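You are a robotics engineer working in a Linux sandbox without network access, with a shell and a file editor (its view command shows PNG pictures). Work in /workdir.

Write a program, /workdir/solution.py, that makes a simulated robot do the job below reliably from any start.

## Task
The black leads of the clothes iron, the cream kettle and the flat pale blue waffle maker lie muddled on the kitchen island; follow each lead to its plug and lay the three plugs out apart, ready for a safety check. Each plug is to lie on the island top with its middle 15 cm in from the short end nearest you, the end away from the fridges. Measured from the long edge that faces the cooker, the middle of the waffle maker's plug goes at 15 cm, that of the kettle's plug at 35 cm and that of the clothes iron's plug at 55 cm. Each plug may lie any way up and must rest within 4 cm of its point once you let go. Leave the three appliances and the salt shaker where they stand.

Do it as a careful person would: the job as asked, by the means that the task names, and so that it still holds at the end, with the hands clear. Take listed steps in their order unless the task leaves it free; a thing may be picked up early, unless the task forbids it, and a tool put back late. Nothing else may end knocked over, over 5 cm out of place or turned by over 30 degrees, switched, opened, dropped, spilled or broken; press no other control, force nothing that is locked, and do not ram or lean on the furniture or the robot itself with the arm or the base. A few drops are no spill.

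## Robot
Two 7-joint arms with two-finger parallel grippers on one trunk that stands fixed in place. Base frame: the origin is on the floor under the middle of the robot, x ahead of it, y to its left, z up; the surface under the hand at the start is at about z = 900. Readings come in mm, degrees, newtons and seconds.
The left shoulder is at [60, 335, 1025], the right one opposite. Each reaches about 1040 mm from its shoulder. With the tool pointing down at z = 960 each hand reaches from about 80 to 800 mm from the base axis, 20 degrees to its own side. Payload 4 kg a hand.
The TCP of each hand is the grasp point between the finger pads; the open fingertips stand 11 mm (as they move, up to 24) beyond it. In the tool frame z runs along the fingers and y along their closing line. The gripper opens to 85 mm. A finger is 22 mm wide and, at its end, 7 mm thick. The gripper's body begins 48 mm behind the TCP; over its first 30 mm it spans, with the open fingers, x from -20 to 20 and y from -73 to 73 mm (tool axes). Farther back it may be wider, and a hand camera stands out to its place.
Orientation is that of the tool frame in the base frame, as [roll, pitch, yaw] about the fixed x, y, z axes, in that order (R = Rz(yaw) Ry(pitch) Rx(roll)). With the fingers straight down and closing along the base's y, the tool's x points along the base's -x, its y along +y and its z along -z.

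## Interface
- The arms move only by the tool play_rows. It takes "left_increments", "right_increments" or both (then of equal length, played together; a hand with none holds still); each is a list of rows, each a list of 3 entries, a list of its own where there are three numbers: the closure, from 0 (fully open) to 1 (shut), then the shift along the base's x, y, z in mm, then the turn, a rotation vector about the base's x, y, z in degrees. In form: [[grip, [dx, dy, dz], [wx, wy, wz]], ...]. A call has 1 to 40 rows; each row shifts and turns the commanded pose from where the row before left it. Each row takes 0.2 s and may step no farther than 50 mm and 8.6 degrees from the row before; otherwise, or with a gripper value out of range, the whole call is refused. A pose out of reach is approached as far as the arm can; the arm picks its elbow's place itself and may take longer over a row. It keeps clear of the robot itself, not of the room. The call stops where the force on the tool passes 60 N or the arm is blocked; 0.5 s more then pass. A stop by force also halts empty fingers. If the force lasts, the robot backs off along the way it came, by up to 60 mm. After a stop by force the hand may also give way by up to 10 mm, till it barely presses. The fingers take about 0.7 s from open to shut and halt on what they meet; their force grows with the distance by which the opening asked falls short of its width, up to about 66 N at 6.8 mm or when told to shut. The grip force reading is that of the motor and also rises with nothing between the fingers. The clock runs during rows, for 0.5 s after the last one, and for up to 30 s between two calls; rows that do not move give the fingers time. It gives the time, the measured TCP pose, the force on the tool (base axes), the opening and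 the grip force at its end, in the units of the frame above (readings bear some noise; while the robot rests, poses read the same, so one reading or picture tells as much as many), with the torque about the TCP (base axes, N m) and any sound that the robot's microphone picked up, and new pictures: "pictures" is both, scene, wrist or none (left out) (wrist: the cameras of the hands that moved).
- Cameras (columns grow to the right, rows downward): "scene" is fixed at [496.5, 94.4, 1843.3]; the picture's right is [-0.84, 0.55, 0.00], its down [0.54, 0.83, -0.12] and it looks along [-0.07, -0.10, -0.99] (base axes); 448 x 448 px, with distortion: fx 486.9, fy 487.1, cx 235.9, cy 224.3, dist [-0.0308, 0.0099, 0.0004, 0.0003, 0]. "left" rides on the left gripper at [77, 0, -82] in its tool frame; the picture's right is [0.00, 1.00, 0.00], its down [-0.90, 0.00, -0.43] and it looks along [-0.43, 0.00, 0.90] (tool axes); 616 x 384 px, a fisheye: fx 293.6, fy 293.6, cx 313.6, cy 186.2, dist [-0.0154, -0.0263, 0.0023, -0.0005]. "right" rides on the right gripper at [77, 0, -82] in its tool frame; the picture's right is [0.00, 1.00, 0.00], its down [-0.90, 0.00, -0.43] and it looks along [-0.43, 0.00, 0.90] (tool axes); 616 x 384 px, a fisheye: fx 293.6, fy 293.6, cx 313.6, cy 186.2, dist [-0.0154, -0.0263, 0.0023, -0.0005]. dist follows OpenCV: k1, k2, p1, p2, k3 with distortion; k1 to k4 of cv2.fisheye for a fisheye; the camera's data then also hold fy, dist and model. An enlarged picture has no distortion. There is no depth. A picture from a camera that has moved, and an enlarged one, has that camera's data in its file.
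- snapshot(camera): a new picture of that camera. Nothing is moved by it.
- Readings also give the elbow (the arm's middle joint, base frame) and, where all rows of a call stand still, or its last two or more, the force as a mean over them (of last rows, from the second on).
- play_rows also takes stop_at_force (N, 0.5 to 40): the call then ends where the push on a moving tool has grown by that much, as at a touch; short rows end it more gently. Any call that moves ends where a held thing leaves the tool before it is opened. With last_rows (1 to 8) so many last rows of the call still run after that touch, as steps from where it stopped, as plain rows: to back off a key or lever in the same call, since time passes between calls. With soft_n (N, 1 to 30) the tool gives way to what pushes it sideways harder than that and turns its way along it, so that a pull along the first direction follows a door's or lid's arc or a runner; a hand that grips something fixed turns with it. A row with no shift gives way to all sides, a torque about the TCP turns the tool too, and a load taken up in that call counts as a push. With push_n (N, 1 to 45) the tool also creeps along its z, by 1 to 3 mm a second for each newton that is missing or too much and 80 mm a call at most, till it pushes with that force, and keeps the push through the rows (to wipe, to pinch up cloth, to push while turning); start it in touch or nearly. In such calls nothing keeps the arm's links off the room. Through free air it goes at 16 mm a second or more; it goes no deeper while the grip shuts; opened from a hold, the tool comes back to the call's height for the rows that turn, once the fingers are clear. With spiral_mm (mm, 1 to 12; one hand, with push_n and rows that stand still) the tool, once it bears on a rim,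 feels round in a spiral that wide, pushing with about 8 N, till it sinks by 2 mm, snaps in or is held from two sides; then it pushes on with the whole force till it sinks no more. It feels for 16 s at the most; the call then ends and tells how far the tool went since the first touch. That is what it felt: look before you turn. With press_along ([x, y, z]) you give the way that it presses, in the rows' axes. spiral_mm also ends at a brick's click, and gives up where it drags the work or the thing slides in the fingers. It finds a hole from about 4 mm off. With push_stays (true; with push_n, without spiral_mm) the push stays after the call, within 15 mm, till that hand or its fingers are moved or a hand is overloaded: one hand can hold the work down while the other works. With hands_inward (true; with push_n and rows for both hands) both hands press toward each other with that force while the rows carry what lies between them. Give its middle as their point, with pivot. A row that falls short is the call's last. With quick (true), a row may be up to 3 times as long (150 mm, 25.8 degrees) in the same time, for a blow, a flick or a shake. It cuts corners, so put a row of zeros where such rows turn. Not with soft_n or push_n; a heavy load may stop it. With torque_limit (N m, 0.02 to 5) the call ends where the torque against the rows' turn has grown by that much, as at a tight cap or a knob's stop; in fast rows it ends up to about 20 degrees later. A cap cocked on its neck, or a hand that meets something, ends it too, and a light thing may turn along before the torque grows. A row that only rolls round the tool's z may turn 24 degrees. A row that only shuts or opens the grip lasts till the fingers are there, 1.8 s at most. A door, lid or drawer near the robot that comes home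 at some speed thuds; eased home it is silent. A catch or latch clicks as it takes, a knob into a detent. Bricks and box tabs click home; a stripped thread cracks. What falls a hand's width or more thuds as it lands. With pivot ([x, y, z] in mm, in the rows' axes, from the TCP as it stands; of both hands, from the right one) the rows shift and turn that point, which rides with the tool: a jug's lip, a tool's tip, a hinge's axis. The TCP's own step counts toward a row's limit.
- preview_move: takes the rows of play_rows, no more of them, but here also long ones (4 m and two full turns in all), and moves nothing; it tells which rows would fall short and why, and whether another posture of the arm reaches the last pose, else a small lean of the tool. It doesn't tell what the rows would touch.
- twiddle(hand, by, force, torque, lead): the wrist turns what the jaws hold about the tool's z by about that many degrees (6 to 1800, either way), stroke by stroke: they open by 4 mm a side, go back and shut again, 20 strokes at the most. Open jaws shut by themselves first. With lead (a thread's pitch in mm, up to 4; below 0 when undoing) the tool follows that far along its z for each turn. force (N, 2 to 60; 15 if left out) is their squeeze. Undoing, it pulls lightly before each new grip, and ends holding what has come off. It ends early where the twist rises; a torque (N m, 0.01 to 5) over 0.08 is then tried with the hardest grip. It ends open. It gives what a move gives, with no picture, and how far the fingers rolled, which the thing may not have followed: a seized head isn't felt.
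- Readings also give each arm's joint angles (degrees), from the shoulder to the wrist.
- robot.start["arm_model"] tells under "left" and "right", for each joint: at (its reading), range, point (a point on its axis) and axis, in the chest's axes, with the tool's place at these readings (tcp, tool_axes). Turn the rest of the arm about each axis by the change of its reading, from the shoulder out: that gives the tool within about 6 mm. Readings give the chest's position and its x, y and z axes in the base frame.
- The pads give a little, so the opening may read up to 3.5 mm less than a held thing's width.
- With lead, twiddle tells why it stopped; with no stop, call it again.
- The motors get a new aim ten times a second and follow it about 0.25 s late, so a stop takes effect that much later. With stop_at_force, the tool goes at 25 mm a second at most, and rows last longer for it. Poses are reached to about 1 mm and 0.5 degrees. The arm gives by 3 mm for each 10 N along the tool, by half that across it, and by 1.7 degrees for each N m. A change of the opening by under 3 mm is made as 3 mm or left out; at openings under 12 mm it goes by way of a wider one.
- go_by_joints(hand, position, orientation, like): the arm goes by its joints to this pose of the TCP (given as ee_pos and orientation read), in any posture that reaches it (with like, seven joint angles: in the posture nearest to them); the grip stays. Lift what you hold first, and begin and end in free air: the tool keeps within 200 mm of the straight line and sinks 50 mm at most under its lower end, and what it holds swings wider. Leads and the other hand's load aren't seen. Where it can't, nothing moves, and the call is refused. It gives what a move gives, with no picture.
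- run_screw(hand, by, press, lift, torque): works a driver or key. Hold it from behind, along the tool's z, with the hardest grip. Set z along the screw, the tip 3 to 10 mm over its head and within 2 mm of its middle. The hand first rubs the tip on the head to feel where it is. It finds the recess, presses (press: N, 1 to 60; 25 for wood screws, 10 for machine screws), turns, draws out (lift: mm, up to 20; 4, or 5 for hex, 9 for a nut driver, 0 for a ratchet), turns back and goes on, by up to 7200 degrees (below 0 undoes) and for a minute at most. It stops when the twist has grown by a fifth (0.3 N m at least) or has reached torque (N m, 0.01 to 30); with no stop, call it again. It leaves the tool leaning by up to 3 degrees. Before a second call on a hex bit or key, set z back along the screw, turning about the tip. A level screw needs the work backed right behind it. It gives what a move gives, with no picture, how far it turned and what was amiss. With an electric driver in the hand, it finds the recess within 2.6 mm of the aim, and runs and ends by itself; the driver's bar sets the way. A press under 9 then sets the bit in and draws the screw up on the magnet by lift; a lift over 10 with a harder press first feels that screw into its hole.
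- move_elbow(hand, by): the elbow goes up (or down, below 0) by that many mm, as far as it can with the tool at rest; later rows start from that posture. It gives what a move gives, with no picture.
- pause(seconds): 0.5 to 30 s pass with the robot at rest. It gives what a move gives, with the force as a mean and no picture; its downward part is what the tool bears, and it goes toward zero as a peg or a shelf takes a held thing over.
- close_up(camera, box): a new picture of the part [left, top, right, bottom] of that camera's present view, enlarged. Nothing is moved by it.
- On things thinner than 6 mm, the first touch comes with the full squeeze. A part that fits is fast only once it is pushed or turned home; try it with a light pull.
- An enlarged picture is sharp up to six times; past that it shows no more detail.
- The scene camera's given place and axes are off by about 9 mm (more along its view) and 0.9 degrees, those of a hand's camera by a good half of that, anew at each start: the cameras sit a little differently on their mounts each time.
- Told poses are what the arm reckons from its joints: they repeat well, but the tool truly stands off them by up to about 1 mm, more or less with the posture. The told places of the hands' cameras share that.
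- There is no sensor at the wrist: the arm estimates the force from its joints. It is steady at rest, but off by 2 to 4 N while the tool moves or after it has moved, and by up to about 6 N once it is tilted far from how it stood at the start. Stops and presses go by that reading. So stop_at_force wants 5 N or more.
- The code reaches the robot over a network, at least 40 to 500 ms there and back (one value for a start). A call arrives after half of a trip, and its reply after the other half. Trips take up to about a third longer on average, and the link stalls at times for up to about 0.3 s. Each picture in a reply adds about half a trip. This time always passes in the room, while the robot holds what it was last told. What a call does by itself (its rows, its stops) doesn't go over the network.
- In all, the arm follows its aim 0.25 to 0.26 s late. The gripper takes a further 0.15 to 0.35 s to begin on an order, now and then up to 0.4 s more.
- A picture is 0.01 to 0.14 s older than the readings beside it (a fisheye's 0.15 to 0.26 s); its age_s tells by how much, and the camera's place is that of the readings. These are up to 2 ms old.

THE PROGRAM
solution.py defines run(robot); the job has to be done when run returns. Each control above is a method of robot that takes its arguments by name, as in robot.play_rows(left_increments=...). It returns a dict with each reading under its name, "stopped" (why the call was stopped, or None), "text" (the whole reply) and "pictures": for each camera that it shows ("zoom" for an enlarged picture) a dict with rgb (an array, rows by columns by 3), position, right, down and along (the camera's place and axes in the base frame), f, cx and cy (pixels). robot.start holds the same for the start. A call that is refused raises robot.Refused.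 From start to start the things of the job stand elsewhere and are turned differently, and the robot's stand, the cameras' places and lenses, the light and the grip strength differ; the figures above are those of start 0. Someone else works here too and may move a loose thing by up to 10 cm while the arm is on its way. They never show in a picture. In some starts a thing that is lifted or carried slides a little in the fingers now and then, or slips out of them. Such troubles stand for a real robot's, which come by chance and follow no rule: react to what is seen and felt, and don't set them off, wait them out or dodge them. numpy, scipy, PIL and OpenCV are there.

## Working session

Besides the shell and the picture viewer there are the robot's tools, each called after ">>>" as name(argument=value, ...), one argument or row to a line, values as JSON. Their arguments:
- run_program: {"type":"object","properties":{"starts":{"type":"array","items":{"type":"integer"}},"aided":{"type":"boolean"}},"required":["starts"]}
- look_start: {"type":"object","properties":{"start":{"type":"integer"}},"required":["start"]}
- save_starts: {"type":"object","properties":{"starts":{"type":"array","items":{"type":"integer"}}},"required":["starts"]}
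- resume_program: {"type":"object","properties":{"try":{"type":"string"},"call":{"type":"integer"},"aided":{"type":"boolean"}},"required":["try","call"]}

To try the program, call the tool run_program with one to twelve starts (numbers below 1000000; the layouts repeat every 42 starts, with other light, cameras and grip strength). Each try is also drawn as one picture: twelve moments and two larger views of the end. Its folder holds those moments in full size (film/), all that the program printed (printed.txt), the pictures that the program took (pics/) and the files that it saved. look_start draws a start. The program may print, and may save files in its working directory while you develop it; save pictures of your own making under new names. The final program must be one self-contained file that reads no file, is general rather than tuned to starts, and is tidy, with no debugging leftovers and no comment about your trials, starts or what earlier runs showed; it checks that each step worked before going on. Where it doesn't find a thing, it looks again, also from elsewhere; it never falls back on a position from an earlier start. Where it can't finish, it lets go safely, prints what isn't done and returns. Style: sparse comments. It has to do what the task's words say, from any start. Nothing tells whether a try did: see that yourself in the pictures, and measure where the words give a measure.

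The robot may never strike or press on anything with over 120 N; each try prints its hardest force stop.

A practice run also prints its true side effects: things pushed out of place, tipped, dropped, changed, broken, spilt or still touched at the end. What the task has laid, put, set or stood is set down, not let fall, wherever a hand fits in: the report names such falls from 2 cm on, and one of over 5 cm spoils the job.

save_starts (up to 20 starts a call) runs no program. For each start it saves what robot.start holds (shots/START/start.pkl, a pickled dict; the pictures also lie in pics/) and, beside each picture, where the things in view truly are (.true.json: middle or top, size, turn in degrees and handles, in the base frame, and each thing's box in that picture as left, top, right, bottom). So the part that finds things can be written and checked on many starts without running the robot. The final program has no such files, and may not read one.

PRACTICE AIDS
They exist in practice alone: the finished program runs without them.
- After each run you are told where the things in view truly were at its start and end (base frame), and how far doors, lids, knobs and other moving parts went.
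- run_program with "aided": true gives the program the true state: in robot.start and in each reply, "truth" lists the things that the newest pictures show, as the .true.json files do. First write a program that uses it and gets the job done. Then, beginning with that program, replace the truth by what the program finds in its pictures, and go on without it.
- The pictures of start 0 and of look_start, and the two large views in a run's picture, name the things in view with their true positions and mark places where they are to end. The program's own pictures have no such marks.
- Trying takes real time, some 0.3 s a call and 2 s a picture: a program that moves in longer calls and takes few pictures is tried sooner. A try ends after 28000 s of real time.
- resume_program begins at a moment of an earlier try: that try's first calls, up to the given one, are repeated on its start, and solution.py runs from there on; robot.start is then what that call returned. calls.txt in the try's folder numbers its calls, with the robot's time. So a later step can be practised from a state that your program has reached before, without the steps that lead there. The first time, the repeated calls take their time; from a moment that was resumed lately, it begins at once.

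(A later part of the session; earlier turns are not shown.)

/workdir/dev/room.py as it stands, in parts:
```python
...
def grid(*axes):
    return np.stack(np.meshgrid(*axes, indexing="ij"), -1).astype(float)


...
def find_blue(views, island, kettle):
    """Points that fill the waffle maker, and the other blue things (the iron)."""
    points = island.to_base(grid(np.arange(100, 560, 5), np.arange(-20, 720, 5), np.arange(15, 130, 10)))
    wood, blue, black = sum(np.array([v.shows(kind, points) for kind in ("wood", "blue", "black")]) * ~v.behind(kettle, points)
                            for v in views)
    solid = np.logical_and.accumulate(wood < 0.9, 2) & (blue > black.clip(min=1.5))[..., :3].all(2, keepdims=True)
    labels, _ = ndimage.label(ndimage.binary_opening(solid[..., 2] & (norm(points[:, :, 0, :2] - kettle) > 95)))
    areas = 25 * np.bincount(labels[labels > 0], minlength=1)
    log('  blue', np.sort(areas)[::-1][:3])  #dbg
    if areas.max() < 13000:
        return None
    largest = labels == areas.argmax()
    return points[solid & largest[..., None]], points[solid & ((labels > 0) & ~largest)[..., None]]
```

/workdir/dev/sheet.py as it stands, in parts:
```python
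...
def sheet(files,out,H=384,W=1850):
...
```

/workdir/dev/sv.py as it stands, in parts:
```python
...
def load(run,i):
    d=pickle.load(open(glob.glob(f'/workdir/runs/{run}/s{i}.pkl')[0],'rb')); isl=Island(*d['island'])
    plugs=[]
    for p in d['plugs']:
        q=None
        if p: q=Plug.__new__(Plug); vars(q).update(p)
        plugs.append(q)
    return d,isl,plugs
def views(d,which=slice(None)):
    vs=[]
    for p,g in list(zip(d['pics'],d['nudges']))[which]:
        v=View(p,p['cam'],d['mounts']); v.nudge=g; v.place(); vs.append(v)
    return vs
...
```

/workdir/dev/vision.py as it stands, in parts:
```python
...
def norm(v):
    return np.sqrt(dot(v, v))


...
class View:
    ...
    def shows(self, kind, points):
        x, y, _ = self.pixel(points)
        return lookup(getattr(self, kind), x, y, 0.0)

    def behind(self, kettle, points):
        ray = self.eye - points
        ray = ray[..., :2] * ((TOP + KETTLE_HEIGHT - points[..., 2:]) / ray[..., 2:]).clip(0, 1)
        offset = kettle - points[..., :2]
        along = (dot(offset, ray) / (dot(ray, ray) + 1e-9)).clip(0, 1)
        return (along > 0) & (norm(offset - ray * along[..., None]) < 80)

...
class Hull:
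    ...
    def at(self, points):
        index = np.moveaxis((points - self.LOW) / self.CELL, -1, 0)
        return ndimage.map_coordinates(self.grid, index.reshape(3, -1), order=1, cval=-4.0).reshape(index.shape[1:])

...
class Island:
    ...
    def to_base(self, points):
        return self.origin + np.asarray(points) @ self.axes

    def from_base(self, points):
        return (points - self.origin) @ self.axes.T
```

```bash
cd /workdir/dev; cat job.py dbg.py build.py re1.py sv.py fin.py
```

```text
from plan import *

# Poses from which the hand cameras look at the leads: u, v, z, then yaw and lean.
LOOKS = {"right": np.array([(279, 53, 272, -66, 28, 4), (287, 95, 194, -38, 20, 11),
                            (54, 254, 198, -27, -14, -22), (-11, 137, 263, -54, -16, -28)], float),
         "left": np.array([(15, 576, 262, 226, -22, -27), (199, 450, 183, 216, -28, -18),
                           (99, 391, 162, 297, -21, -8), (69, 534, 239, 288, -26, -19)], float)}
UP = np.array([0, 0, 1.0, 0, 0, 0])
MOVES = 4


class GiveUp(Exception):
    pass


class Job:
    def __init__(self, robot):
        self.robot, self.arms, self.dice = robot, Arms(robot), np.random.default_rng(0)
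        self.mounts = {camera: np.zeros(6) for camera in ("scene", *SIDE)}
        self.calibrated, self.scene, self.wide, self.kettle, self.island = False, None, None, None, None
        self.last_hand, self.failures = "right", 0
        self.expected, self.rebound, self.shunned = {}, {}, []

    def view(self, camera):
        return View(self.arms.reading["pictures"][camera], camera, self.mounts)

    def zoom(self, us, vs):
        x, y, _ = self.wide.pixel(self.island.to_base(grid(us, vs, [0])))
        box = np.clip([x.min(), y.min(), x.max(), y.max()], 0, np.tile(self.wide.rgb.shape[1::-1], 2) - 1)
        return View(self.robot.close_up(camera="scene", box=box.astype(int).tolist())["pictures"]["zoom"], "scene", self.mounts)

    def overview(self):
        return self.zoom((-30, 420), (-30, 730))

    def get_bearings(self):
        """Find the island and the kettle roughly, so that the hands can go in for a closer look."""
        arms = self.arms
        views = [View(self.robot.start["pictures"][hand], hand, self.mounts) for hand in SIDE]
        for attempt in range(3):
            arms.play({hand: arms.rows(hand, [PARK[hand] + attempt * np.array([-40, 0, 40, 0, 0, 0])]) + arms.still(hand, 3)
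                       for hand in SIDE}, pictures="both")
            self.wide = self.view("scene")
            seen = [self.wide] + views * (attempt > 0)
            edges, self.island = find_island(seen, Island((250, -100), -45), 150, 15)
            self.kettle, rim = find_kettle(seen, self.island.to_base([420, 350, 0])[:2], 240)
            log('bearings %.2f %.0f' % (edges, rim), DBG.frame(self.island), DBG.kettle(self.kettle))  #dbg
            if edges > 0.2 and rim > 6:
                break
            views += [self.view(hand) for hand in SIDE]
        solid = self.island.from_base(kettle_points([self.wide], self.kettle))
        self.scene = Scene(self.island, solid, [None] * 3, np.zeros((0, 3)), np.zeros((0, 3)))

    def route(self, hand, target):
        """Waypoints to the target that keep the hand off the appliances and the leads."""
        start = self.arms.pose(hand)
        hub = self.island.to_base([90, 330 + 110 * SIDE[hand], 170])
        first, last = np.r_[hub, start[3:]], np.r_[hub, target[3:]]
        rise, above = start + UP * max(TOP + 150 - start[2], 0), target + UP * max(TOP + 150 - target[2], 0)

        def cost(way):
            swept = between([start, *way], 12)
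            return 100 * self.scene.crowding(swept).max() + 40 * strain(hand, swept).max() + 0.5 * len(way)

        return min(([rise, *via, above, target] for via in ([], [first], [last], [first, last])), key=cost)

    def travel(self, targets, pictures=None):
        arms = self.arms
        for together in (True, False):
            rows = {hand: arms.rows(hand, self.route(hand, pose)) + arms.still(hand, 3 if pictures else 0) for hand, pose in targets.items()}
            if not arms.play(rows, pictures):
                break
        for hand, pose in targets.items():  #dbg
            if not arms.arrived(hand, pose):  #dbg
                log('   OFF', hand, pose.round(), (arms.pose(hand) - pose).round(), np.round(arms.reading[hand + '_joint angles']))  #dbg
        return all(arms.arrived(hand, pose) for hand, pose in targets.items())

    def look_pose(self, hand, look, spread):
        """The usual pose, or one near it; further from it where that is crowded or earlier looks fell short."""
        offsets = self.dice.normal(size=(40, 6)) * (14, 14, 8, 7, 2, 2) * np.linspace(spread, spread + 2.5, 40)[:, None]
        offsets[:, 2] = abs(offsets[:, 2])
        poses = np.r_[self.island.to_base(look[:3]), look[3:]] + offsets
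        return poses[(100 * self.scene.crowding(poses) + 40 * strain(hand, poses) + np.linspace(0, 4, 40)).argmin()]

    def photograph(self, spread):
        views, leaving = [], {}
        for hand in sorted(SIDE, key=lambda hand: hand != self.last_hand):
            self.arms.closure[hand] = 0.0
            for look in LOOKS[hand][::-1 if hand == self.last_hand else 1]:
                self.travel({hand: self.look_pose(hand, look, spread), **leaving}, "wrist")
                if hand in self.arms.reading.get("pictures", ()):
                    views.append(self.view(hand))
                leaving = {}
            leaving = {hand: PARK[hand]}
        self.travel(leaving)
        for hand in SIDE:
            self.arms.unwind(hand)
        return views + [self.overview(), self.zoom((110, 380), (130, 520))]

    def among_leads(self, points):
        u, v, _ = np.moveaxis(self.island.from_base(points), -1, 0)
        return (u > 25) & (u < 380) & (v > 30) & (v < WIDTH - 30) & (norm(points[..., :2] - self.kettle) > 115)

    def interpret(self, views):
        """The scene that the views show, or None where they don't agree."""
        if not self.calibrated:
            for error in self.mounts.values():
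                error[:] = 0
        fit = calibrate(views, views[-2], self.among_leads, self.kettle, not self.calibrated)
        log('  fit', fit and round(fit, 2))  #dbg
        if fit is None or fit < 1.0:
            self.calibrated = False
            return None
        if not self.calibrated:
            self.wide.place()
            edges, found = find_island(views[:-1] + [self.wide], self.island, 70, 3)
            shift, self.island = norm(found.origin - self.island.origin), Island(found.to_base([3, 3, 0])[:2], found.heading)
            log('  island %.2f' % edges, DBG.frame(self.island))  #dbg
            self.calibrated = edges > 0.15 and shift < 45
            if not self.calibrated:
                return None
        island = self.island
        kettle, rim = find_kettle(views, self.kettle, 110)
        blue = find_blue(views[:-1], island, kettle)
        if rim < 25 or blue is None:
            return None
        self.kettle = kettle
        solid = island.from_base(np.vstack([*blue, kettle_points(views[:-1], kettle)]))
        tracer = Tracer(Hull(views[::-1], island, kettle), island.from_base(np.r_[kettle, TOP])[:2], island.from_base(blue[0]), solid)

        def cost(result):
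            return result[0] + sum(min(norm(plug.centre[:2] - self.expected[kind]) / 8, 15) if plug else 15
                                   for kind, plug in enumerate(result[1]) if kind in self.expected)

        results = sorted(tracer.solve(), key=cost)
        _, plugs, through = results[0]
        leads = np.vstack([plug.lead for plug in plugs if plug] + [through])
        strays = tracer.marks[spatial.cKDTree(leads).query(tracer.marks)[0] > 7]
        scene = Scene(island, solid, plugs, leads, strays, cost(results[1]) - cost(results[0]))
        DBG.survey(self, views, scene, tracer)  #dbg
        return scene

    def survey(self):
        """Look until all three plugs are found and it is plain whose they are."""
        best = None
        for attempt in range(4):
            scene = self.interpret(self.photograph(min(self.failures + attempt, 2)))
            if scene and (best is None or scene.certainty() > best.certainty() - 0.1):
                best = self.scene = scene
            if best and best.certainty() >= (3.99, 3, 2, 1)[attempt]:
                self.expected.update({kind: plug.centre[:2] for kind, plug in enumerate(best.plugs) if plug})
                return
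        raise GiveUp("the plugs can't be made out")

    def in_place(self, view, plug):
        """Whether a fresh view still shows the plug where the survey found it."""
        depth = view.within(self.island.to_base(plug.points(BALLS[:, :3])), self.kettle)
        log('   in place', np.sort(depth)[:4].round(1))  #dbg
        return np.sort(depth)[1] > -2

    def grips(self, kind):
        """The ways to take a plug; those like a grip that failed come later."""
        grips = self.scene.grips(kind)
        for tcp, axes, width in self.shunned:
            grips = [(grip[0] + 25 * (norm(grip[1] - tcp) < 25) * (0.4 + (grip[3] == width) * max(1 - norm(grip[1] - tcp) / 25, 0.3)), *grip[1:])
                     for grip in grips]
        return sorted(grips, key=lambda grip: grip[0])[:60]

    def choose(self, pending):
        """The next carry: which plug, which way, whether that takes it home, and how the hand does it."""
        scene = self.scene
        grips = [self.grips(kind) if plug else [] for kind, plug in enumerate(scene.plugs)]
        effort = [own[0][0] if own else 1e4 for own in grips]
        move = scene.next_move(pending, effort)
        if move is None:
            kind = min(pending, key=effort.__getitem__)
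            move = 0, (kind, np.array([scene.plugs[kind].centre[:2], GOALS[kind]]), True)
        kind, way, home = move[1]
        if not grips[kind]:
            return None
        way = way.copy()
        if home:
            way[-1] = scene.free_spot(kind, way[-1])
        plan = scene.handling(kind, way, grips[kind])
        if home and kind in self.rebound and abs(plan[2][-1, 3] - plan[2][0, 3]) < 50:
            way[-1] = GOALS[kind] - self.rebound[kind] * min(0.8, 45 / (norm(self.rebound[kind]) + 1e-9))
            plan = scene.handling(kind, way, grips[kind])
        log('MOVE', 'WKI'[kind], 'home' if home else 'ASIDE', 'score %.0f' % move[0], 'effort', np.round(effort), 'way', way.round().ravel())  #dbg
        log('   cost %.0f' % plan[0], plan[1], plan[2][0].round(), plan[2][-1].round(), 'width', plan[3])  #dbg
        return kind, way, home, plan[1:]

    def take(self, plug, hand, pose, width, opening):
        arms = self.arms
        hover = drawn_back(pose, HOVER)
        if not self.travel({hand: hover}, "wrist") or not self.in_place(self.view(hand), plug):
            return False
        arms.jaws(hand, opening)
        arms.move(hand, [drawn_back(pose, 45)], step=15)
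        arms.move(hand, [pose], step=5, stop_at_force=10)
        DBG.show('   down')  #dbg
        if norm(arms.pose(hand)[:3] - pose[:3]) > 6:
            return False
        held = arms.jaws(hand, max(width - 16, 0))
        DBG.show('   grip %.1f' % held)  #dbg
        return abs(held - width) < 2.5 or width == 11 and 7 < held < 13 or width == 23 and 39 < held < 45

    def carry(self, hand, poses):
        """Lift, cross over and set down by touch. Where the lead tugs, the plug is set down short of that place."""
        arms = self.arms
        trail = [arms.pose(hand)]
        stopped = arms.move(hand, poses[1:-1], step=5, swing=4, stop_at_force=9)
        DBG.show('   over')  #dbg
        if stopped and "left the tool" in stopped:
            return False
        pose = arms.pose(hand)
        if stopped:
            back = trail[0][:2] - pose[:2]
            pose[:2] += back * min(1, 30 / (norm(back) + 1e-9))
            arms.move(hand, [pose], step=10)
        axes, width = tool_axes(pose), arms.reading[hand + "_opening"]
        pose[2] = TOP + 3 - axes[2, 2] * finger_tip(width) + 11 * abs(axes[2, 0]) + (width / 2 + 7) * abs(axes[2, 1])
        arms.move(hand, [pose], step=5, stop_at_force=7)
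        DBG.show('   set  z%.0f' % arms.pose(hand)[2])  #dbg
        return not stopped

    def release(self, hand, opening):
        arms = self.arms
        if arms.pose(hand)[2] < TOP + 100:
            for width, distance in ((max(opening, 56), 24), (85, HOVER - 24)):
                arms.jaws(hand, width)
                arms.move(hand, [drawn_back(arms.pose(hand), distance)], step=12)
        DBG.show('   free')  #dbg

    def shift_one(self, pending):
        choice = self.choose(pending) if pending else None
        if choice is None:
            self.failures += 1
            return self.survey()
        kind, way, home, (hand, poses, width, opening) = choice
        self.last_hand = hand
        DBG.act = dict(kind=kind, hand=hand, poses=poses, width=width, stages=[])  #dbg
        taken = self.take(self.scene.plugs[kind], hand, poses[0], width, opening)
        carried = taken and self.carry(hand, poses)
        self.release(hand, opening)
        self.failures = 0 if carried else self.failures + 1
        self.rebound.pop(kind, None)
        if carried:
            self.expected[kind] = way[-1]
        else:
            log('   FAILED', 'carry' if taken else 'take')  #dbg
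            self.shunned.append((self.island.from_base(poses[0, :3]), tool_axes(poses[0]), width))
        self.survey()
        if carried and home and self.scene.plugs[kind]:
            self.rebound[kind] = self.scene.middle(kind) - way[-1]

    def astray(self, tolerance):
        return [kind for kind in range(3) if self.scene.error(kind) > tolerance]

    def work(self):
        self.get_bearings()
        self.survey()
        for count in range(MOVES):
            pending = self.astray(np.interp(count, (4, 12), (22, 30)))
            if not pending:
                self.robot.pause(seconds=2)
                view = self.overview()
                if all(self.in_place(view, plug) for plug in self.scene.plugs):
                    return
            self.shift_one([kind for kind in pending if self.scene.plugs[kind]])
        if self.astray(35):
            raise GiveUp("too many tries")


def run(robot):
    robot = DBG.wrap(robot)  #dbg
    job = Job(robot)
    DBG.job = job  #dbg
    try:
        job.work()
        print("The three plugs lie at their points.")
    except (GiveUp, robot.Refused) as reason:
        print("Not done (%s): the plug of the %s." % (reason, " and of the ".join(NAMES[kind] for kind in job.astray(35))))
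    finally:  #dbg
        DBG.finish()  #dbg
import pickle as _pickle, time as _time


class _Dbg:
    N = ['waffle iron plug', 'kettle base plug', 'iron plug']
    U = np.array([1, -1, 0]) / 2 ** .5
    V = np.array([1, 1, 0]) / 2 ** .5

    def __init__(s):
        s.T, s.T0, s.O, s.n, s.clock, s.t0, s.notes = {}, {}, None, 0, 0, _time.time(), []
        np.set_printoptions(linewidth=220, suppress=True)

    def log(s, *a):
        t = ' '.join(map(str, a))
        for k in ('FAILED', 'OFF', 'ASIDE', 'MOVE', 'left the tool', 'WRONG', 'MISSING', 'unwind'):
            if k in t: s.notes.append(k)
        with open('log.txt', 'a') as f: f.write(t + '\n')

    def upd(s, r):
        s.clock = r.get('clock', s.clock)
        for t in r.get('truth') or ():
            s.T[t['name']] = t; s.T0.setdefault(t['name'], t)
        if s.O is None and 'island top' in s.T: s.O = np.array(s.T['island top']['top']) - 630 * s.U - 351 * s.V
        if s.O is None and 'kettle base' in s.T: s.O = np.array([*s.T['kettle base']['centre'][:2], 900]) - 419 * s.U - 336 * s.V

    def wrap(s, robot):
        s.robot = robot; s.upd(robot.start)

        class P:
            def __getattr__(self, k):
                f = getattr(robot, k)
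                if k in ('start', 'Refused'): return f
                def g(**kw):
                    r = f(**kw); s.upd(r); return r
                return g
        return P()

    def uv(s, p):
        d = np.array(p) - s.O; return np.array([d @ s.U, d @ s.V, d[2]])

    def frame(s, isl):
        if s.O is None: return isl.origin.round(), round(isl.heading, 1)
        return [(s.uv(isl.to_base([150, v, 0]))[:2] - (150, v)).round().tolist() for v in (150, 550)]

    def kettle(s, k):
        return (k - s.T['kettle base']['centre'][:2]).round() if 'kettle base' in s.T else k.round()

    def errs(s):
        return np.array([norm(s.uv(s.T[n]['centre'])[:2] - g) for n, g in zip(s.N, GOALS)]).round()

    def shifts(s):
        return {n: round(float(norm(np.array(t['centre']) - s.T0[n]['centre']))) for n, t in s.T.items()
                if 'centre' in t and 'plug' not in n and 'cord' not in n and norm(np.array(t['centre']) - s.T0[n]['centre']) > 2}

    act = None

    def show(s, tag):
        if s.act: s.act['stages'].append((tag.split()[0], s.job.arms.pose(s.act['hand']), {n: s.T.get(n) for n in s.N}, s.job.arms.reading[s.act['hand'] + '_opening']))
        if s.O is None: return s.log(tag, 't%.0f' % s.clock)
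        s.log('%-14s' % tag, ' '.join('%s(%4d,%4d,%3d) y%4d t%3d' % (n[0], *s.uv(s.T[n]['centre']), wrap(s.T[n]['yaw'] + 135), s.T[n]['tilt']) for n in s.N), s.errs(), 't%.0f' % s.clock, s.shifts() or '')

    def survey(s, job, views, scene, tracer):
        msg = ''
        for k, (p, n) in enumerate(zip(scene.plugs, s.N)):
            if not p: msg += '| MISSING '; continue
            msg += '| %s m%d L%d ' % (scene.middle(k).round(), p.misfit, 5 * len(p.lead))
            if n in s.T:
                ax = scene.island.axes.T @ p.axes; e = norm(scene.island.to_base([*scene.middle(k), 0])[:2] - s.T[n]['centre'][:2])
                msg += 'e%d y%d t%d/%d %s' % (e, wrap(bearing(ax[:, 0]) - s.T[n]['yaw']), np.degrees(np.arccos(ax[2, 2])), s.T[n]['tilt'], 'WRONG ' * int(e > 25))
        s.log('SURVEY %d margin %.0f' % (s.n, scene.margin), msg, 'strays', len(scene.strays))
        s.show('  truth')
        _pickle.dump(dict(pics=[dict(v.picture, cam=v.camera) for v in views], mounts=job.mounts, nudges=[v.nudge for v in views], O=s.O, K=job.kettle,
                          island=(job.island.origin[:2], job.island.heading), T=dict(s.T), solid=scene.solid.data, w=np.c_[tracer.waffle.data, np.full(tracer.waffle.n, 15)],
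                          plugs=[p and vars(p) for p in scene.plugs], leads=scene.leads, strays=scene.strays, act=s.act), open('s%d.pkl' % s.n, 'wb'))
        s.n += 1; s.act = None

    def finish(s):
        s.show('FINAL')
        print(s.errs() if s.O is not None else '', 'surveys', s.n, {k: s.notes.count(k) for k in set(s.notes)}, s.shifts(), 't%.0f real %.0f' % (s.clock, _time.time() - s.t0))


DBG = _Dbg()
log = DBG.log
import sys,re
final=len(sys.argv)>1 and sys.argv[1]=='final'
parts=[]
for n in ('vision','room','leads','arms','plan','job'):
    s=open(f'/workdir/dev/{n}.py').read()
    s=re.sub(r'^from (vision|room|leads|arms|plan) import \*\n+','',s)
    if final: s=''.join(l for l in s.splitlines(True) if not l.rstrip().endswith('#dbg'))
    parts.append(s.strip('\n'))
if not final: parts.append(open('/workdir/dev/dbg.py').read().strip('\n'))
head='"""Follow three muddled leads to their plugs and lay the plugs out on the kitchen island."""\n'
src=head+'\n\n\n'.join(parts)+'\n'
compile(src,'solution.py','exec')
open(sys.argv[2] if len(sys.argv)>2 else '/workdir/solution.py','w').write(src); print(len(src.splitlines()),'lines')
"""re-interpret recorded surveys"""
from job import *
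from sv import load,draw,sheet
import sys,time,resource,glob,job as J,vision,os
N=['waffle iron plug','kettle base plug','iron plug']
class D:
    def frame(s,i): return ''
    def survey(s,job,views,scene,tracer): s.tracer=tracer; s.views=views
J.DBG=D(); fits=[]; J.log=lambda *a:fits.append(a[-1])
def redo(run,i):
    d,isl,plugs=load(run,i); j=Job.__new__(Job); j.mounts=d['mounts']; j.island=isl; j.kettle=d['K']; j.calibrated=True; j.expected={}
    vs=[View(p,p['cam'],j.mounts) for p in d['pics']]
    return d,isl,j.interpret(vs)
def line(d,scene):
    msg=''
    for k,(p,n) in enumerate(zip(scene.plugs,N)):
        if not p: msg+='| MISSING '; continue
        T=d['T'][n]; ax=scene.island.axes.T@p.axes; e=norm(scene.island.to_base([*scene.middle(k),0])[:2]-T['centre'][:2]); y=wrap(bearing(ax[:,0])-T['yaw']); t=np.degrees(np.arccos(ax[2,2]))
        bad=e>9 or (T['tilt']<75 and (abs(y)>12 or abs(t-T['tilt'])>15)) or (k<2 and abs(5*len(p.lead)-LENGTHS[k])>30)
        msg+='| m%d L%d e%d y%d t%d/%d %s'%(p.misfit,5*len(p.lead),e,y,t,T['tilt'],'BAD '*int(bad))
    return 'margin %.0f %s'%(scene.margin,msg)
if __name__=='__main__':
    out=[]
    for a in sys.argv[1:]:
        if 'start' in a and ':' not in a: run=a; continue
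        if ':' in a: run,a=a.split(':')
        t=time.time(); d,isl,scene=redo(run,int(a)); name=run.split('start')[1]+'/'+a
        print(name,'%.0fs %dMB'%(time.time()-t,resource.getrusage(0).ru_maxrss/1024),fits[-1],scene and line(d,scene),flush=True)
        if scene: d['strays']=scene.strays; out.append(draw(d,isl,scene.plugs,name))
    sheet(out,os.environ.get('OUT','/workdir/view/a.png'),336,1800)
"""sv.py run 0 1 2 ... : traced leads per survey, with over/under, beside the scene zoom"""
import sys,pickle,glob
from plan import *
from sheet import sheet
COL=[(255,160,0),(0,220,255),(255,0,255),(0,255,0)]
def load(run,i):
    d=pickle.load(open(glob.glob(f'/workdir/runs/{run}/s{i}.pkl')[0],'rb')); isl=Island(*d['island'])
    plugs=[]
    for p in d['plugs']:
        q=None
        if p: q=Plug.__new__(Plug); vars(q).update(p)
        plugs.append(q)
    return d,isl,plugs
def views(d,which=slice(None)):
    vs=[]
    for p,g in list(zip(d['pics'],d['nudges']))[which]:
        v=View(p,p['cam'],d['mounts']); v.nudge=g; v.place(); vs.append(v)
    return vs
def draw(d,isl,plugs,name,S=0.8,box=(0,420,60,620)):
    v=views(d,slice(-2,-1))[0]; G=grid(np.arange(box[0],box[1],1/S),np.arange(box[2],box[3],1/S),[10])[:,:,0]
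    im=np.nan_to_num(colours(v,isl.to_base(G)))[...,::-1].clip(0,255).astype('u1').copy(); im=(im*.6+70).astype('u1')
    px=lambda P:np.int32((((P[...,1::-1]-(box[2],box[0]))*S)*8).round())
    for p in d['strays']: cv2.circle(im,px(p),6,(0,0,255),-1,shift=3)
    segs=[]
    for p,c in zip(plugs,COL):
        if not p: continue
        segs+=[((a[2]+b[2])/2,a,b,c) for a,b in zip(p.lead,p.lead[1:])]
        cv2.polylines(im,[px(p.points(np.array([[0,-33,0],[0,-20,0],[18,-20,0],[18,20,0],[-18,20,0],[-18,-20,0],[0,-20,0.]])))],False,c,1,cv2.LINE_AA,3)
    for z,a,b,c in sorted(segs,key=lambda s:s[0]):
        n=unit(np.array([a[1]-b[1],b[0]-a[0],0]))*3.8
        cv2.fillConvexPoly(im,px(np.array([a+n,b+n,b-n,a-n])),(0,0,0),cv2.LINE_AA,3)
        k=np.clip(.55+z/90,0,1); w=np.clip((z-40)/40,0,.7); e=(b-a)*.15
        cv2.line(im,px(a-e),px(b+e),tuple(float(x*k*(1-w)+255*w) for x in c),2,cv2.LINE_AA,3)
    for g in GOALS: cv2.drawMarker(im,px(g)//8,(0,255,0),0,8)
    cv2.putText(im,name,(5,18),0,.6,(0,0,0),2); return im
if __name__=='__main__':
    out=[]
    for a in sys.argv[1:]:
        if 'start' in a: run=a; continue
        out.append(draw(*load(run,int(a)),run.split('start')[1]+'/'+a))
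    sheet(out,'/workdir/view/a.png',336,1800)
from train import *
import re
cols=[0,1,2,9,10,12,13,14]; best=None; m=np.ones(len(D),bool); w=np.array([1,3,4,2])[cls.astype(int)]
for seed in range(4):
    net=train(cols,8,m,12000,seed); o=apply(net,cols); loss=((np.logaddexp(0,o)-y*o)*w).mean(); report('%d %.4f'%(seed,loss),o,aug==0)
    if best is None or loss<best[0]: best=loss,net
W,b,a,c=best[1]; W=W*np.array([1,3,6,1,3,1,1,1])[:,None]*abs(a); b=b*abs(a)
T=np.vstack([W,b,np.sign(a)]).T
txt='BLACKNESS = np.array(['+(',\n'+' '*22).join('('+', '.join('%.2f'%x for x in r[:-1])+', %d)'%r[-1] for r in T)+'], np.float32)\nBLACK_FROM = %.2f\n'%-c[0]
print(txt); s=open('vision.py').read(); s=re.sub(r'BLACKNESS = .*?BLACK_FROM = .*?\n',lambda m:txt,s,flags=re.S); open('vision.py','w').write(s)
```

```bash
cd /workdir/dev; export OMP_NUM_THREADS=1 OPENBLAS_NUM_THREADS=1; python re1.py 010_start2 0 010_start7 3 010_start10 0 010_start12 0 1 010_start4 0 009_start0 14 009_start23 1; for d in ../runs/009* ../runs/010*; do echo $d $(ls $d/s*.pkl 2>/dev/null | wc -l); done
```

```text
  blue [8800 7325 5900]
2/0 2s 207MB 2.74 None
  blue [35925  8800     0]
7/3 8s 300MB 2.99 margin 49 | m0 L425 e1 y-1 t9/1 | m0 L315 e1 y-2 t4/10 | m0 L675 e1 y2 t51/49 
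  blue [22300  8500     0]
10/0 7s 378MB 2.85 margin 98 | m0 L435 e2 y-5 t6/3 | m0 L235 e1 y5 t11/4 BAD | m0 L240 e1 y0 t11/10 
  blue [28250  8175     0]
12/0 11s 382MB 2.87 margin 45 | m1 L430 e1 y-1 t16/6 | m0 L325 e1 y2 t3/2 | m0 L225 e1 y0 t14/4 
  blue [17200  8625     0]
12/1 10s 411MB 2.88 margin 135 | m1 L455 e1 y2 t12/6 | m1 L325 e2 y0 t9/2 | m0 L225 e1 y-3 t16/4 
  blue [33700  8025     0]
4/0 12s 411MB 2.95 margin 33 | m0 L430 e0 y-4 t5/2 | m0 L320 e0 y-1 t13/1 | m1 L1215 e1 y6 t10/4 
  blue [34700  8625     0]
0/14 17s 411MB 2.97 margin 17 | m4 L440 e1 y0 t47/44 | m7 L320 e1 y1 t29/29 | m0 L340 e1 y5 t15/5 
  blue [22025  7650  6850]
23/1 14s 418MB 2.93 margin 17 | m0 L95 e3 y0 t13/8 BAD | m1 L325 e2 y-1 t44/46 | m0 L750 e2 y3 t0/1 
../runs/009_start0 19
../runs/009_start22 6
../runs/009_start23 5
../runs/009_start29 19
../runs/010_start1 1
../runs/010_start10 10
../runs/010_start11 5
../runs/010_start12 3
../runs/010_start2 8
../runs/010_start3 1
../runs/010_start4 5
../runs/010_start5 0
../runs/010_start6 0
../runs/010_start7 7
../runs/010_start8 2
../runs/010_start9 4
```

```bash
cd /workdir/dev; export OMP_NUM_THREADS=1 OPENBLAS_NUM_THREADS=1; cat t21.py t20.py sheet.py; cat > t22.py <<'E'
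from sv import *
out=[]
for run,i in (('010_start2',0),('009_start23',1),('010_start12',1),('010_start10',0)):
    d,isl,pl=load(run,i); vs=views(d)[:-1]; kettle=d['K']
    points = isl.to_base(grid(np.arange(100, 560, 5), np.arange(-20, 720, 5), np.arange(15, 130, 10)))
    wood, blue, black = sum(np.array([v.shows(kind, points) for kind in ("wood", "blue", "black")]) * ~v.behind(kettle, points) for v in vs)
    for z in (0,2,4):
        out.append(cv2.resize((np.dstack([blue[...,z],black[...,z],wood[...,z]])*50).clip(0,255).astype('u1'),None,fx=3,fy=3,interpolation=0))
    out.append(cv2.resize(vs[0].rgb[...,::-1],(444,276)))
sheet(out,'/workdir/view/a.png',276,1800)
E
python t22.py
```

```text
from sv import *
out=[]
for run,i in (('010_start2',0),('010_start12',1),('010_start10',0),('009_start23',1)):
    d,isl,plugs=load(run,i); vs=views(d)[:-1]; K=d['K']
    P=isl.to_base(grid(np.arange(300,560,2.5),np.arange(-20,720,2.5),[15,25,35]))
    A=sum(np.array([v.shows(k,P) for k in('blue','black','wood')])*~v.behind(K,P) for v in vs)
    out.append(np.vstack([np.clip(np.moveaxis(A[...,j],0,-1)*50,0,255).astype('u1') for j in range(3)]))
sheet(out,'/workdir/view/a.png',480,1900)
from sv import *
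out=[]
for run,idx in (('010_start2',(0,2,5,8)),('010_start12',(0,2,5,8))):
    d,isl,plugs=load(run,0); vs=views(d)
    for i in idx:
        v=vs[i]; im=v.rgb[...,::-1].copy(); m=np.dstack([v.blue,v.black>0,v.cream]).astype('u1')*255; m[v.wood&(v.black==0)]=(30,60,90)
        out.append(np.vstack([im,m]))
sheet(out,'/workdir/view/a.png',560,1900)
for run in sorted(glob.glob('/workdir/runs/0[01][09]_*')):
    run=run.split('/')[-1]
    try: d,isl,plugs=load(run,0)
    except: continue
    msg=''
    for v in views(d)[1:9:3]+views(d,slice(8,9)):
        soft=blur(v.rgb.astype('f4'),.8); wood=(soft[...,0]-soft[...,2]>.25*soft[...,0])&(soft[...,0]>45); us=np.median(soft[wood],0)
        P=isl.to_base(grid(np.arange(405,450,5),np.arange(40,200,8),[45]).reshape(-1,3)); c=colours(v,P); c=c[(v.shows('open',P)>.5)&np.isfinite(c[:,0])]
        if len(c)<10: msg+=' '*24; continue
        r,g,b=np.median(np.log((c+3)/(us+3)),0); msg+=' %s g%5.2f gr%.2f m%5.2f '%(v.camera[0],g,g-r,2*g-r-b)
    print(run[9:].ljust(3),msg)
import cv2,numpy as np,sys,glob
def sheet(files,out,H=384,W=1850):
    rows=[];cur=[];w=0
    for f in files:
        im=cv2.imread(f) if isinstance(f,str) else f
        im=cv2.resize(im,(int(im.shape[1]*H/im.shape[0]),H),interpolation=cv2.INTER_AREA)
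        if isinstance(f,str): cv2.putText(im,f.split('/')[-1][:-4],(3,15),0,0.5,(0,255,0),1)
        if w+im.shape[1]>W: rows.append(cur);cur=[];w=0
        cur.append(im);w+=im.shape[1]
    rows.append(cur)
    rows=[np.hstack(r) for r in rows]; W=max(r.shape[1] for r in rows)
    cv2.imwrite(out,np.vstack([np.pad(r,((0,0),(0,W-r.shape[1]),(0,0))) for r in rows]))
if __name__=='__main__':
    sheet(sys.argv[2:],'/workdir/view/a.png',int(sys.argv[1]))
```

View /workdir/view/a.png

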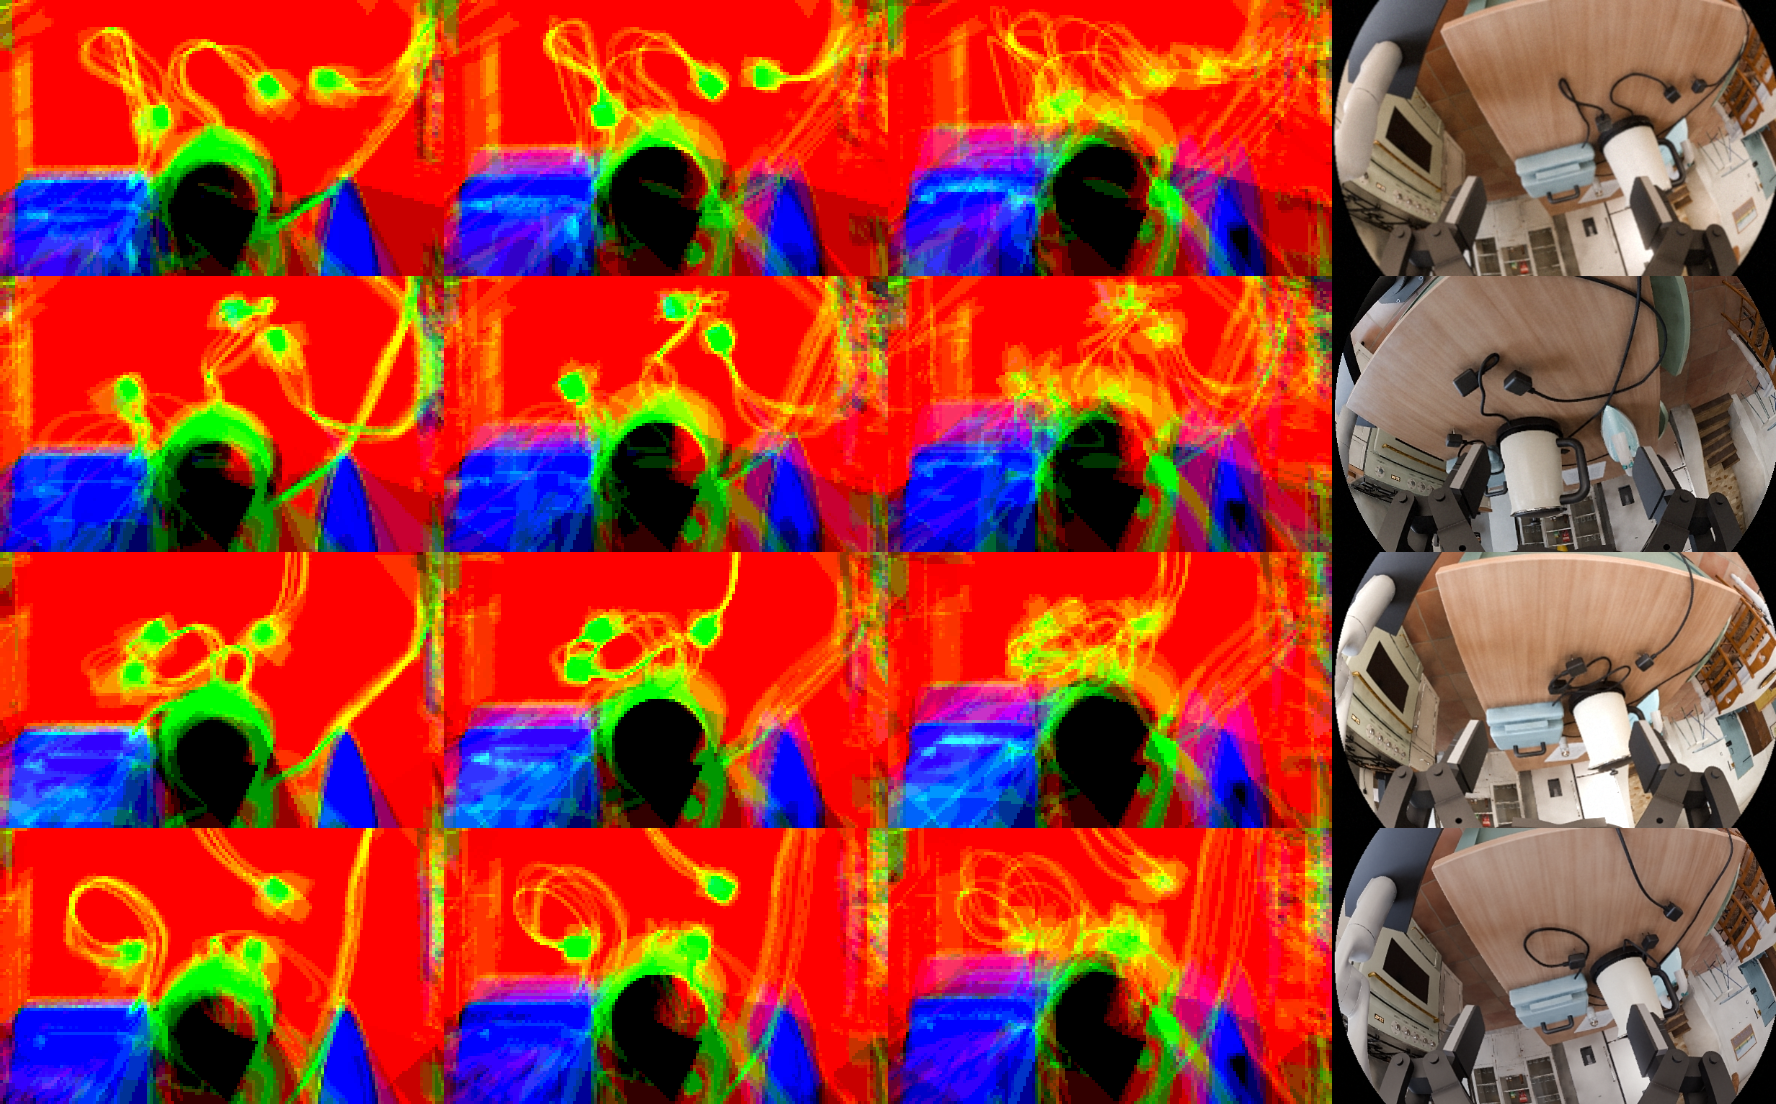

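```bash
cd /workdir/dev; export OMP_NUM_THREADS=1 OPENBLAS_NUM_THREADS=1; python - <<'E'
s=open('room.py').read()
old=s[s.index("    solid = np.logical_and.accumulate(wood < 0.9, 2)"):s.index("    areas = 25")]
new='''    solid = np.logical_and.accumulate(wood < 1.3, 2) & (blue - (0.4 * black).clip(min=1.5))[..., :3].sum(2, keepdims=True).clip(min=0).astype(bool)
    labels, _ = ndimage.label(ndimage.binary_opening(solid[..., 2] & (norm(points[:, :, 0, :2] - kettle) > 95)))
'''
new='''    bluish = (blue - (0.4 * black).clip(min=1.5))[..., :3].sum(2, keepdims=True) > 0
    solid = np.logical_and.accumulate(wood < 1.3, 2) & bluish
    labels, _ = ndimage.label(ndimage.binary_opening(solid[..., 2] & (norm(points[:, :, 0, :2] - kettle) > 95)))
'''
open('room.py','w').write(s.replace(old,new))
E
cat > t22.py <<'E'
from sv import *
import room
out=[]
for run in sorted(glob.glob('/workdir/runs/009*')+glob.glob('/workdir/runs/010*')):
  run=run.split('/')[-1]
  for i in (0,1):
    try: d,isl,pl=load(run,i)
    except IndexError: continue
    vs=views(d)[:-1]; print(run,i,end=' ')
    r=find_blue(vs,isl,d['K']); im=np.zeros((92,148,3),'u1')
    if r:
        for P,c in zip(r,(0,1)):
            P=isl.from_base(P); np.add.at(im[...,c],(np.round((P[:,0]-100)/5).astype(int),np.round((P[:,1]+20)/5).astype(int)),20)
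    im[59,:,2]=120
    out.append(cv2.resize(im,None,fx=2,fy=2,interpolation=0))
sheet(out,'/workdir/view/a.png',184,1800)
E
python t22.py
```

```text
009_start0 0   blue [37525 10950     0]
009_start0 1   blue [37250 11200     0]
009_start22 0   blue [37225 10550     0]
009_start22 1   blue [36775 10375     0]
009_start23 0   blue [36875  9625     0]
009_start23 1   blue [36700  9475     0]
009_start29 0   blue [37325 10775     0]
009_start29 1   blue [37275 10650     0]
010_start1 0   blue [37825 10375     0]
010_start10 0   blue [33475  9975     0]
010_start10 1   blue [37675  9675     0]
010_start11 0   blue [38075 10800     0]
010_start11 1   blue [38375 10875     0]
010_start12 0   blue [36775  9625     0]
010_start12 1   blue [36900  9375     0]
010_start2 0   blue [30975 10350     0]
010_start2 1   blue [36000  9350     0]
010_start3 0   blue [36425 10975     0]
010_start4 0   blue [37550  9450     0]
010_start4 1   blue [36700 10050     0]
010_start7 0   blue [38200 10675     0]
010_start7 1   blue [37850 10600     0]
010_start8 0   blue [37050  9875     0]
010_start8 1   blue [37225  9900     0]
010_start9 0   blue [38350  9850     0]
010_start9 1   blue [38425 10200     0]
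```

View /workdir/view/a.png

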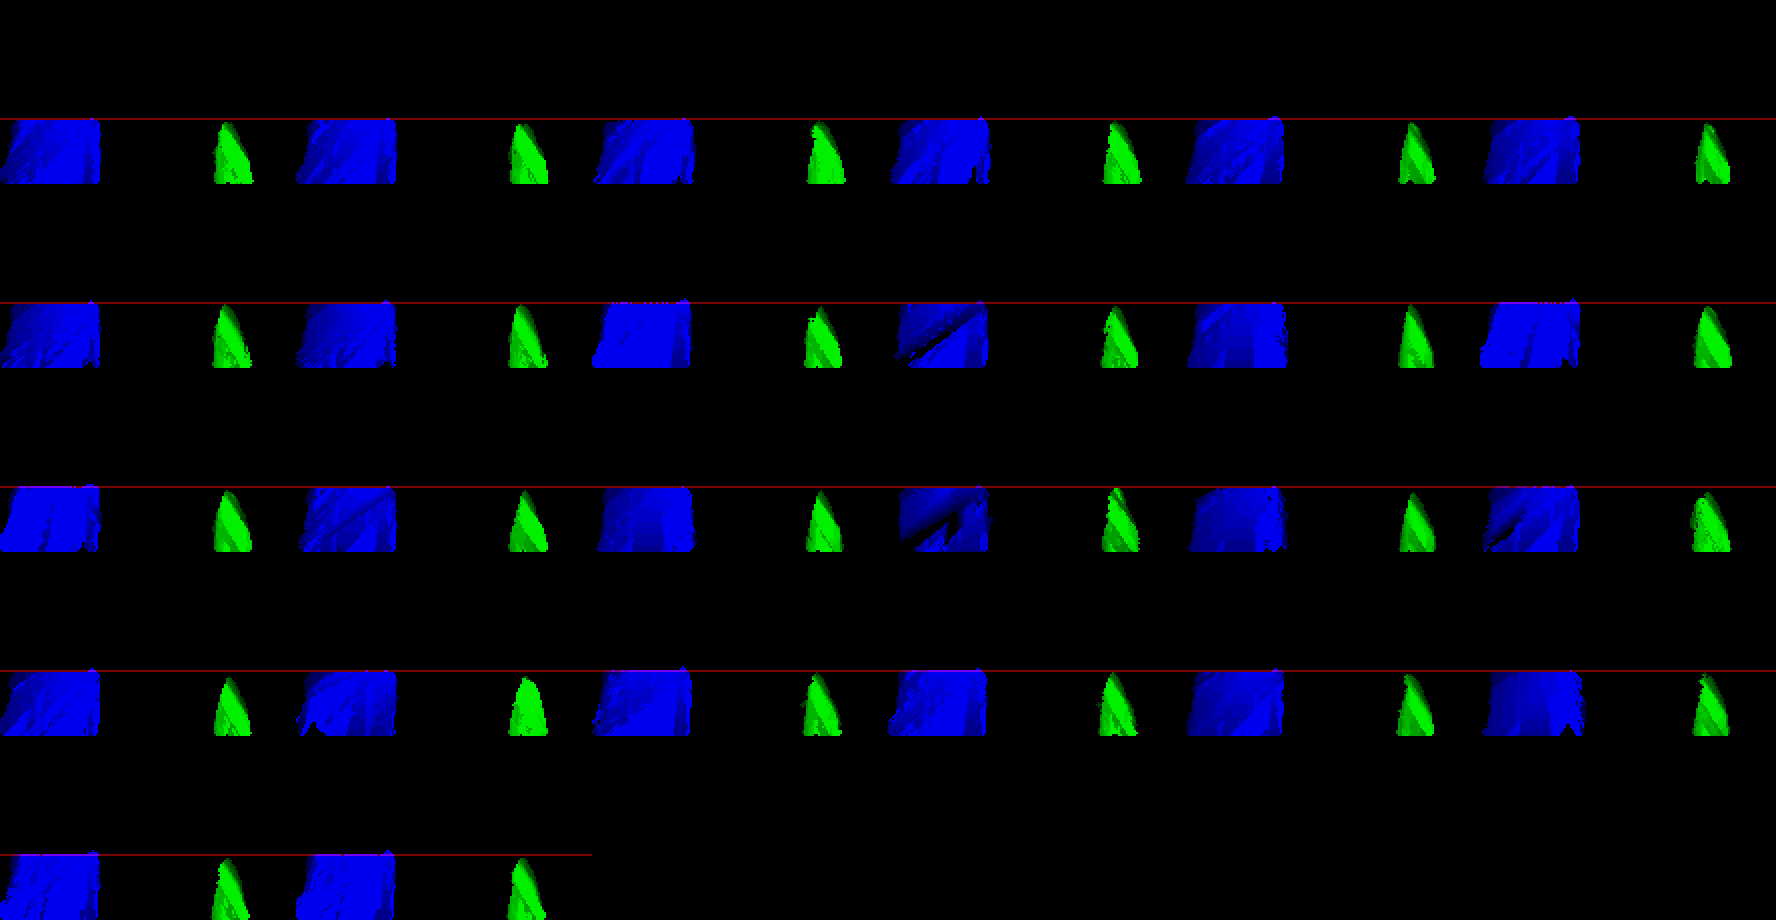

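```bash
cd /workdir/dev; export OMP_NUM_THREADS=1 OPENBLAS_NUM_THREADS=1; sed -i 's/areas.max() < 13000/areas.max() < 16000/; /log(.  blue/d' room.py; (OUT=/workdir/view/a.png python re1.py 010_start2 0 1 010_start7 0 3 010_start10 0 010_start12 0 1 010_start4 0 010_start1 0 010_start3 0 > /tmp/r1.txt &  OUT=/workdir/view/b.png python re1.py 009_start0 0 14 009_start23 0 1 009_start22 0 009_start29 0 010_start8 0 010_start9 0 010_start11 0 1 > /tmp/r2.txt; wait); cat /tmp/r1.txt /tmp/r2.txt; python - <<'E'
import pickle
d=pickle.load(open('/workdir/runs/010_start2/s0.pkl','rb'))
for k,v in d['T'].items():
    if 'plug' in k or 'cord' in k: print(k,v)
E
```

```text
2/0 8s 292MB 2.74 margin 30 | m0 L430 e3 y1 t15/1 | m0 L320 e1 y-2 t2/4 | m0 L10 e0 y-1 t8/4 
2/1 6s 381MB 2.68 margin 18 | m0 L430 e0 y0 t8/1 | m0 L320 e1 y1 t0/4 | m0 L10 e0 y-1 t7/4 
7/0 10s 387MB 2.98 margin 67 | m0 L425 e0 y0 t3/0 | m0 L320 e1 y1 t14/12 | m0 L130 e1 y1 t16/3 
7/3 11s 415MB 2.99 margin 49 | m0 L425 e1 y-1 t9/1 | m0 L315 e1 y-2 t4/10 | m0 L675 e1 y2 t51/49 
10/0 7s 415MB 2.85 margin 98 | m0 L425 e2 y-5 t6/3 | m0 L235 e1 y5 t11/4 BAD | m0 L240 e1 y0 t11/10 
12/0 12s 415MB 2.87 margin 43 | m1 L430 e1 y-1 t16/6 | m0 L325 e1 y2 t3/2 | m0 L225 e1 y0 t14/4 
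12/1 14s 417MB 2.88 margin 52 | m1 L430 e1 y2 t12/6 | m1 L325 e2 y0 t9/2 | m0 L225 e1 y-3 t16/4 
4/0 12s 417MB 2.95 margin 50 | m0 L425 e0 y-4 t5/2 | m0 L320 e0 y-1 t13/1 | m1 L1135 e1 y6 t10/4 
1/0 16s 417MB 3.01 margin 48 | m0 L425 e1 y3 t25/19 | m0 L325 e1 y3 t1/2 | m0 L470 e3 y3 t1/6 
3/0 12s 417MB 2.82 margin 91 | m8 L430 e5 y-1 t34/9 BAD | m0 L320 e1 y1 t7/3 | m0 L295 e1 y-2 t7/13 
0/0 15s 292MB 2.89 margin 32 | m0 L425 e2 y3 t2/1 | m0 L320 e7 y6 t32/7 BAD | m0 L440 e3 y-4 t23/1 BAD 
0/14 18s 381MB 2.97 margin 12 | m4 L430 e1 y0 t47/44 | m7 L320 e1 y1 t29/29 | m0 L340 e1 y5 t15/5 
23/0 21s 387MB 2.92 margin 15 | m0 L160 e2 y-2 t12/8 BAD | m0 L320 e2 y-3 t1/6 | m0 L745 e2 y3 t0/1 
23/1 17s 415MB 2.93 margin 16 | m0 L80 e3 y0 t13/8 BAD | m1 L325 e2 y-1 t44/46 | m0 L750 e2 y3 t0/1 
22/0 12s 415MB 3.02 margin 15 | m0 L430 e1 y1 t28/21 | m1 L330 e1 y3 t11/1 | m0 L330 e0 y1 t21/25 
29/0 16s 415MB 2.99 margin 28 | m0 L430 e2 y0 t9/5 | m0 L315 e2 y4 t23/9 | m0 L390 e4 y-2 t20/3 BAD 
8/0 17s 422MB 2.8 margin 30 | m0 L425 e1 y2 t0/3 | m3 L320 e2 y0 t2/0 | m0 L210 e3 y0 t10/3 
9/0 18s 422MB 3.04 margin 48 | m0 L425 e0 y0 t8/1 | m0 L330 e0 y4 t0/2 | m0 L195 e0 y4 t1/1 
11/0 11s 422MB 3.01 margin 25 | m0 L350 e209 y-34 t12/0 BAD | m0 L320 e2 y2 t3/1 | m0 L455 e203 y39 t29/6 BAD 
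11/1 10s 423MB 2.99 margin 55 | m0 L350 e211 y-34 t10/2 BAD | m0 L320 e2 y1 t33/24 | m0 L450 e201 y27 t46/6 BAD 
waffle iron plug {'name': 'waffle iron plug', 'centre': [570.0, -161.0, 921.0], 'size': [36.0, 40.0, 43.0], 'yaw': -124.0, 'tilt': 1, 'foot_top_z': [900.0, 943.0]}
kettle base plug {'name': 'kettle base plug', 'centre': [663.0, -1.0, 921.0], 'size': [36.0, 40.0, 43.0], 'yaw': -89.0, 'tilt': 4, 'foot_top_z': [899.0, 944.0]}
iron plug {'name': 'iron plug', 'centre': [718.0, 72.0, 921.0], 'size': [36.0, 40.0, 43.0], 'yaw': 127.0, 'tilt': 4, 'foot_top_z': [899.0, 944.0]}
waffle iron cord {'name': 'waffle iron cord', 'centre': [506.0, -165.0, 919.0], 'corners': [[406.0, -125.0, 924.0], [615.0, -276.0, 920.0], [615.0, -256.0, 912.0], [411.0, -121.0, 911.0]], 'top_z': 949.0}
kettle base cord {'name': 'kettle base cord', 'centre': [581.0, -67.0, 911.0], 'corners': [[556.0, -112.0, 903.0], [665.0, -127.0, 912.0], [632.0, -1.0, 931.0], [538.0, -36.0, 905.0]], 'top_z': 933.0}
iron cord {'name': 'iron cord', 'centre': [797.0, 59.0, 856.0], 'corners': [[817.0, -424.0, 903.0], [1083.0, -225.0, 931.0], [775.0, 375.0, 730.0], [565.0, 327.0, 715.0]], 'top_z': 990.0}
```

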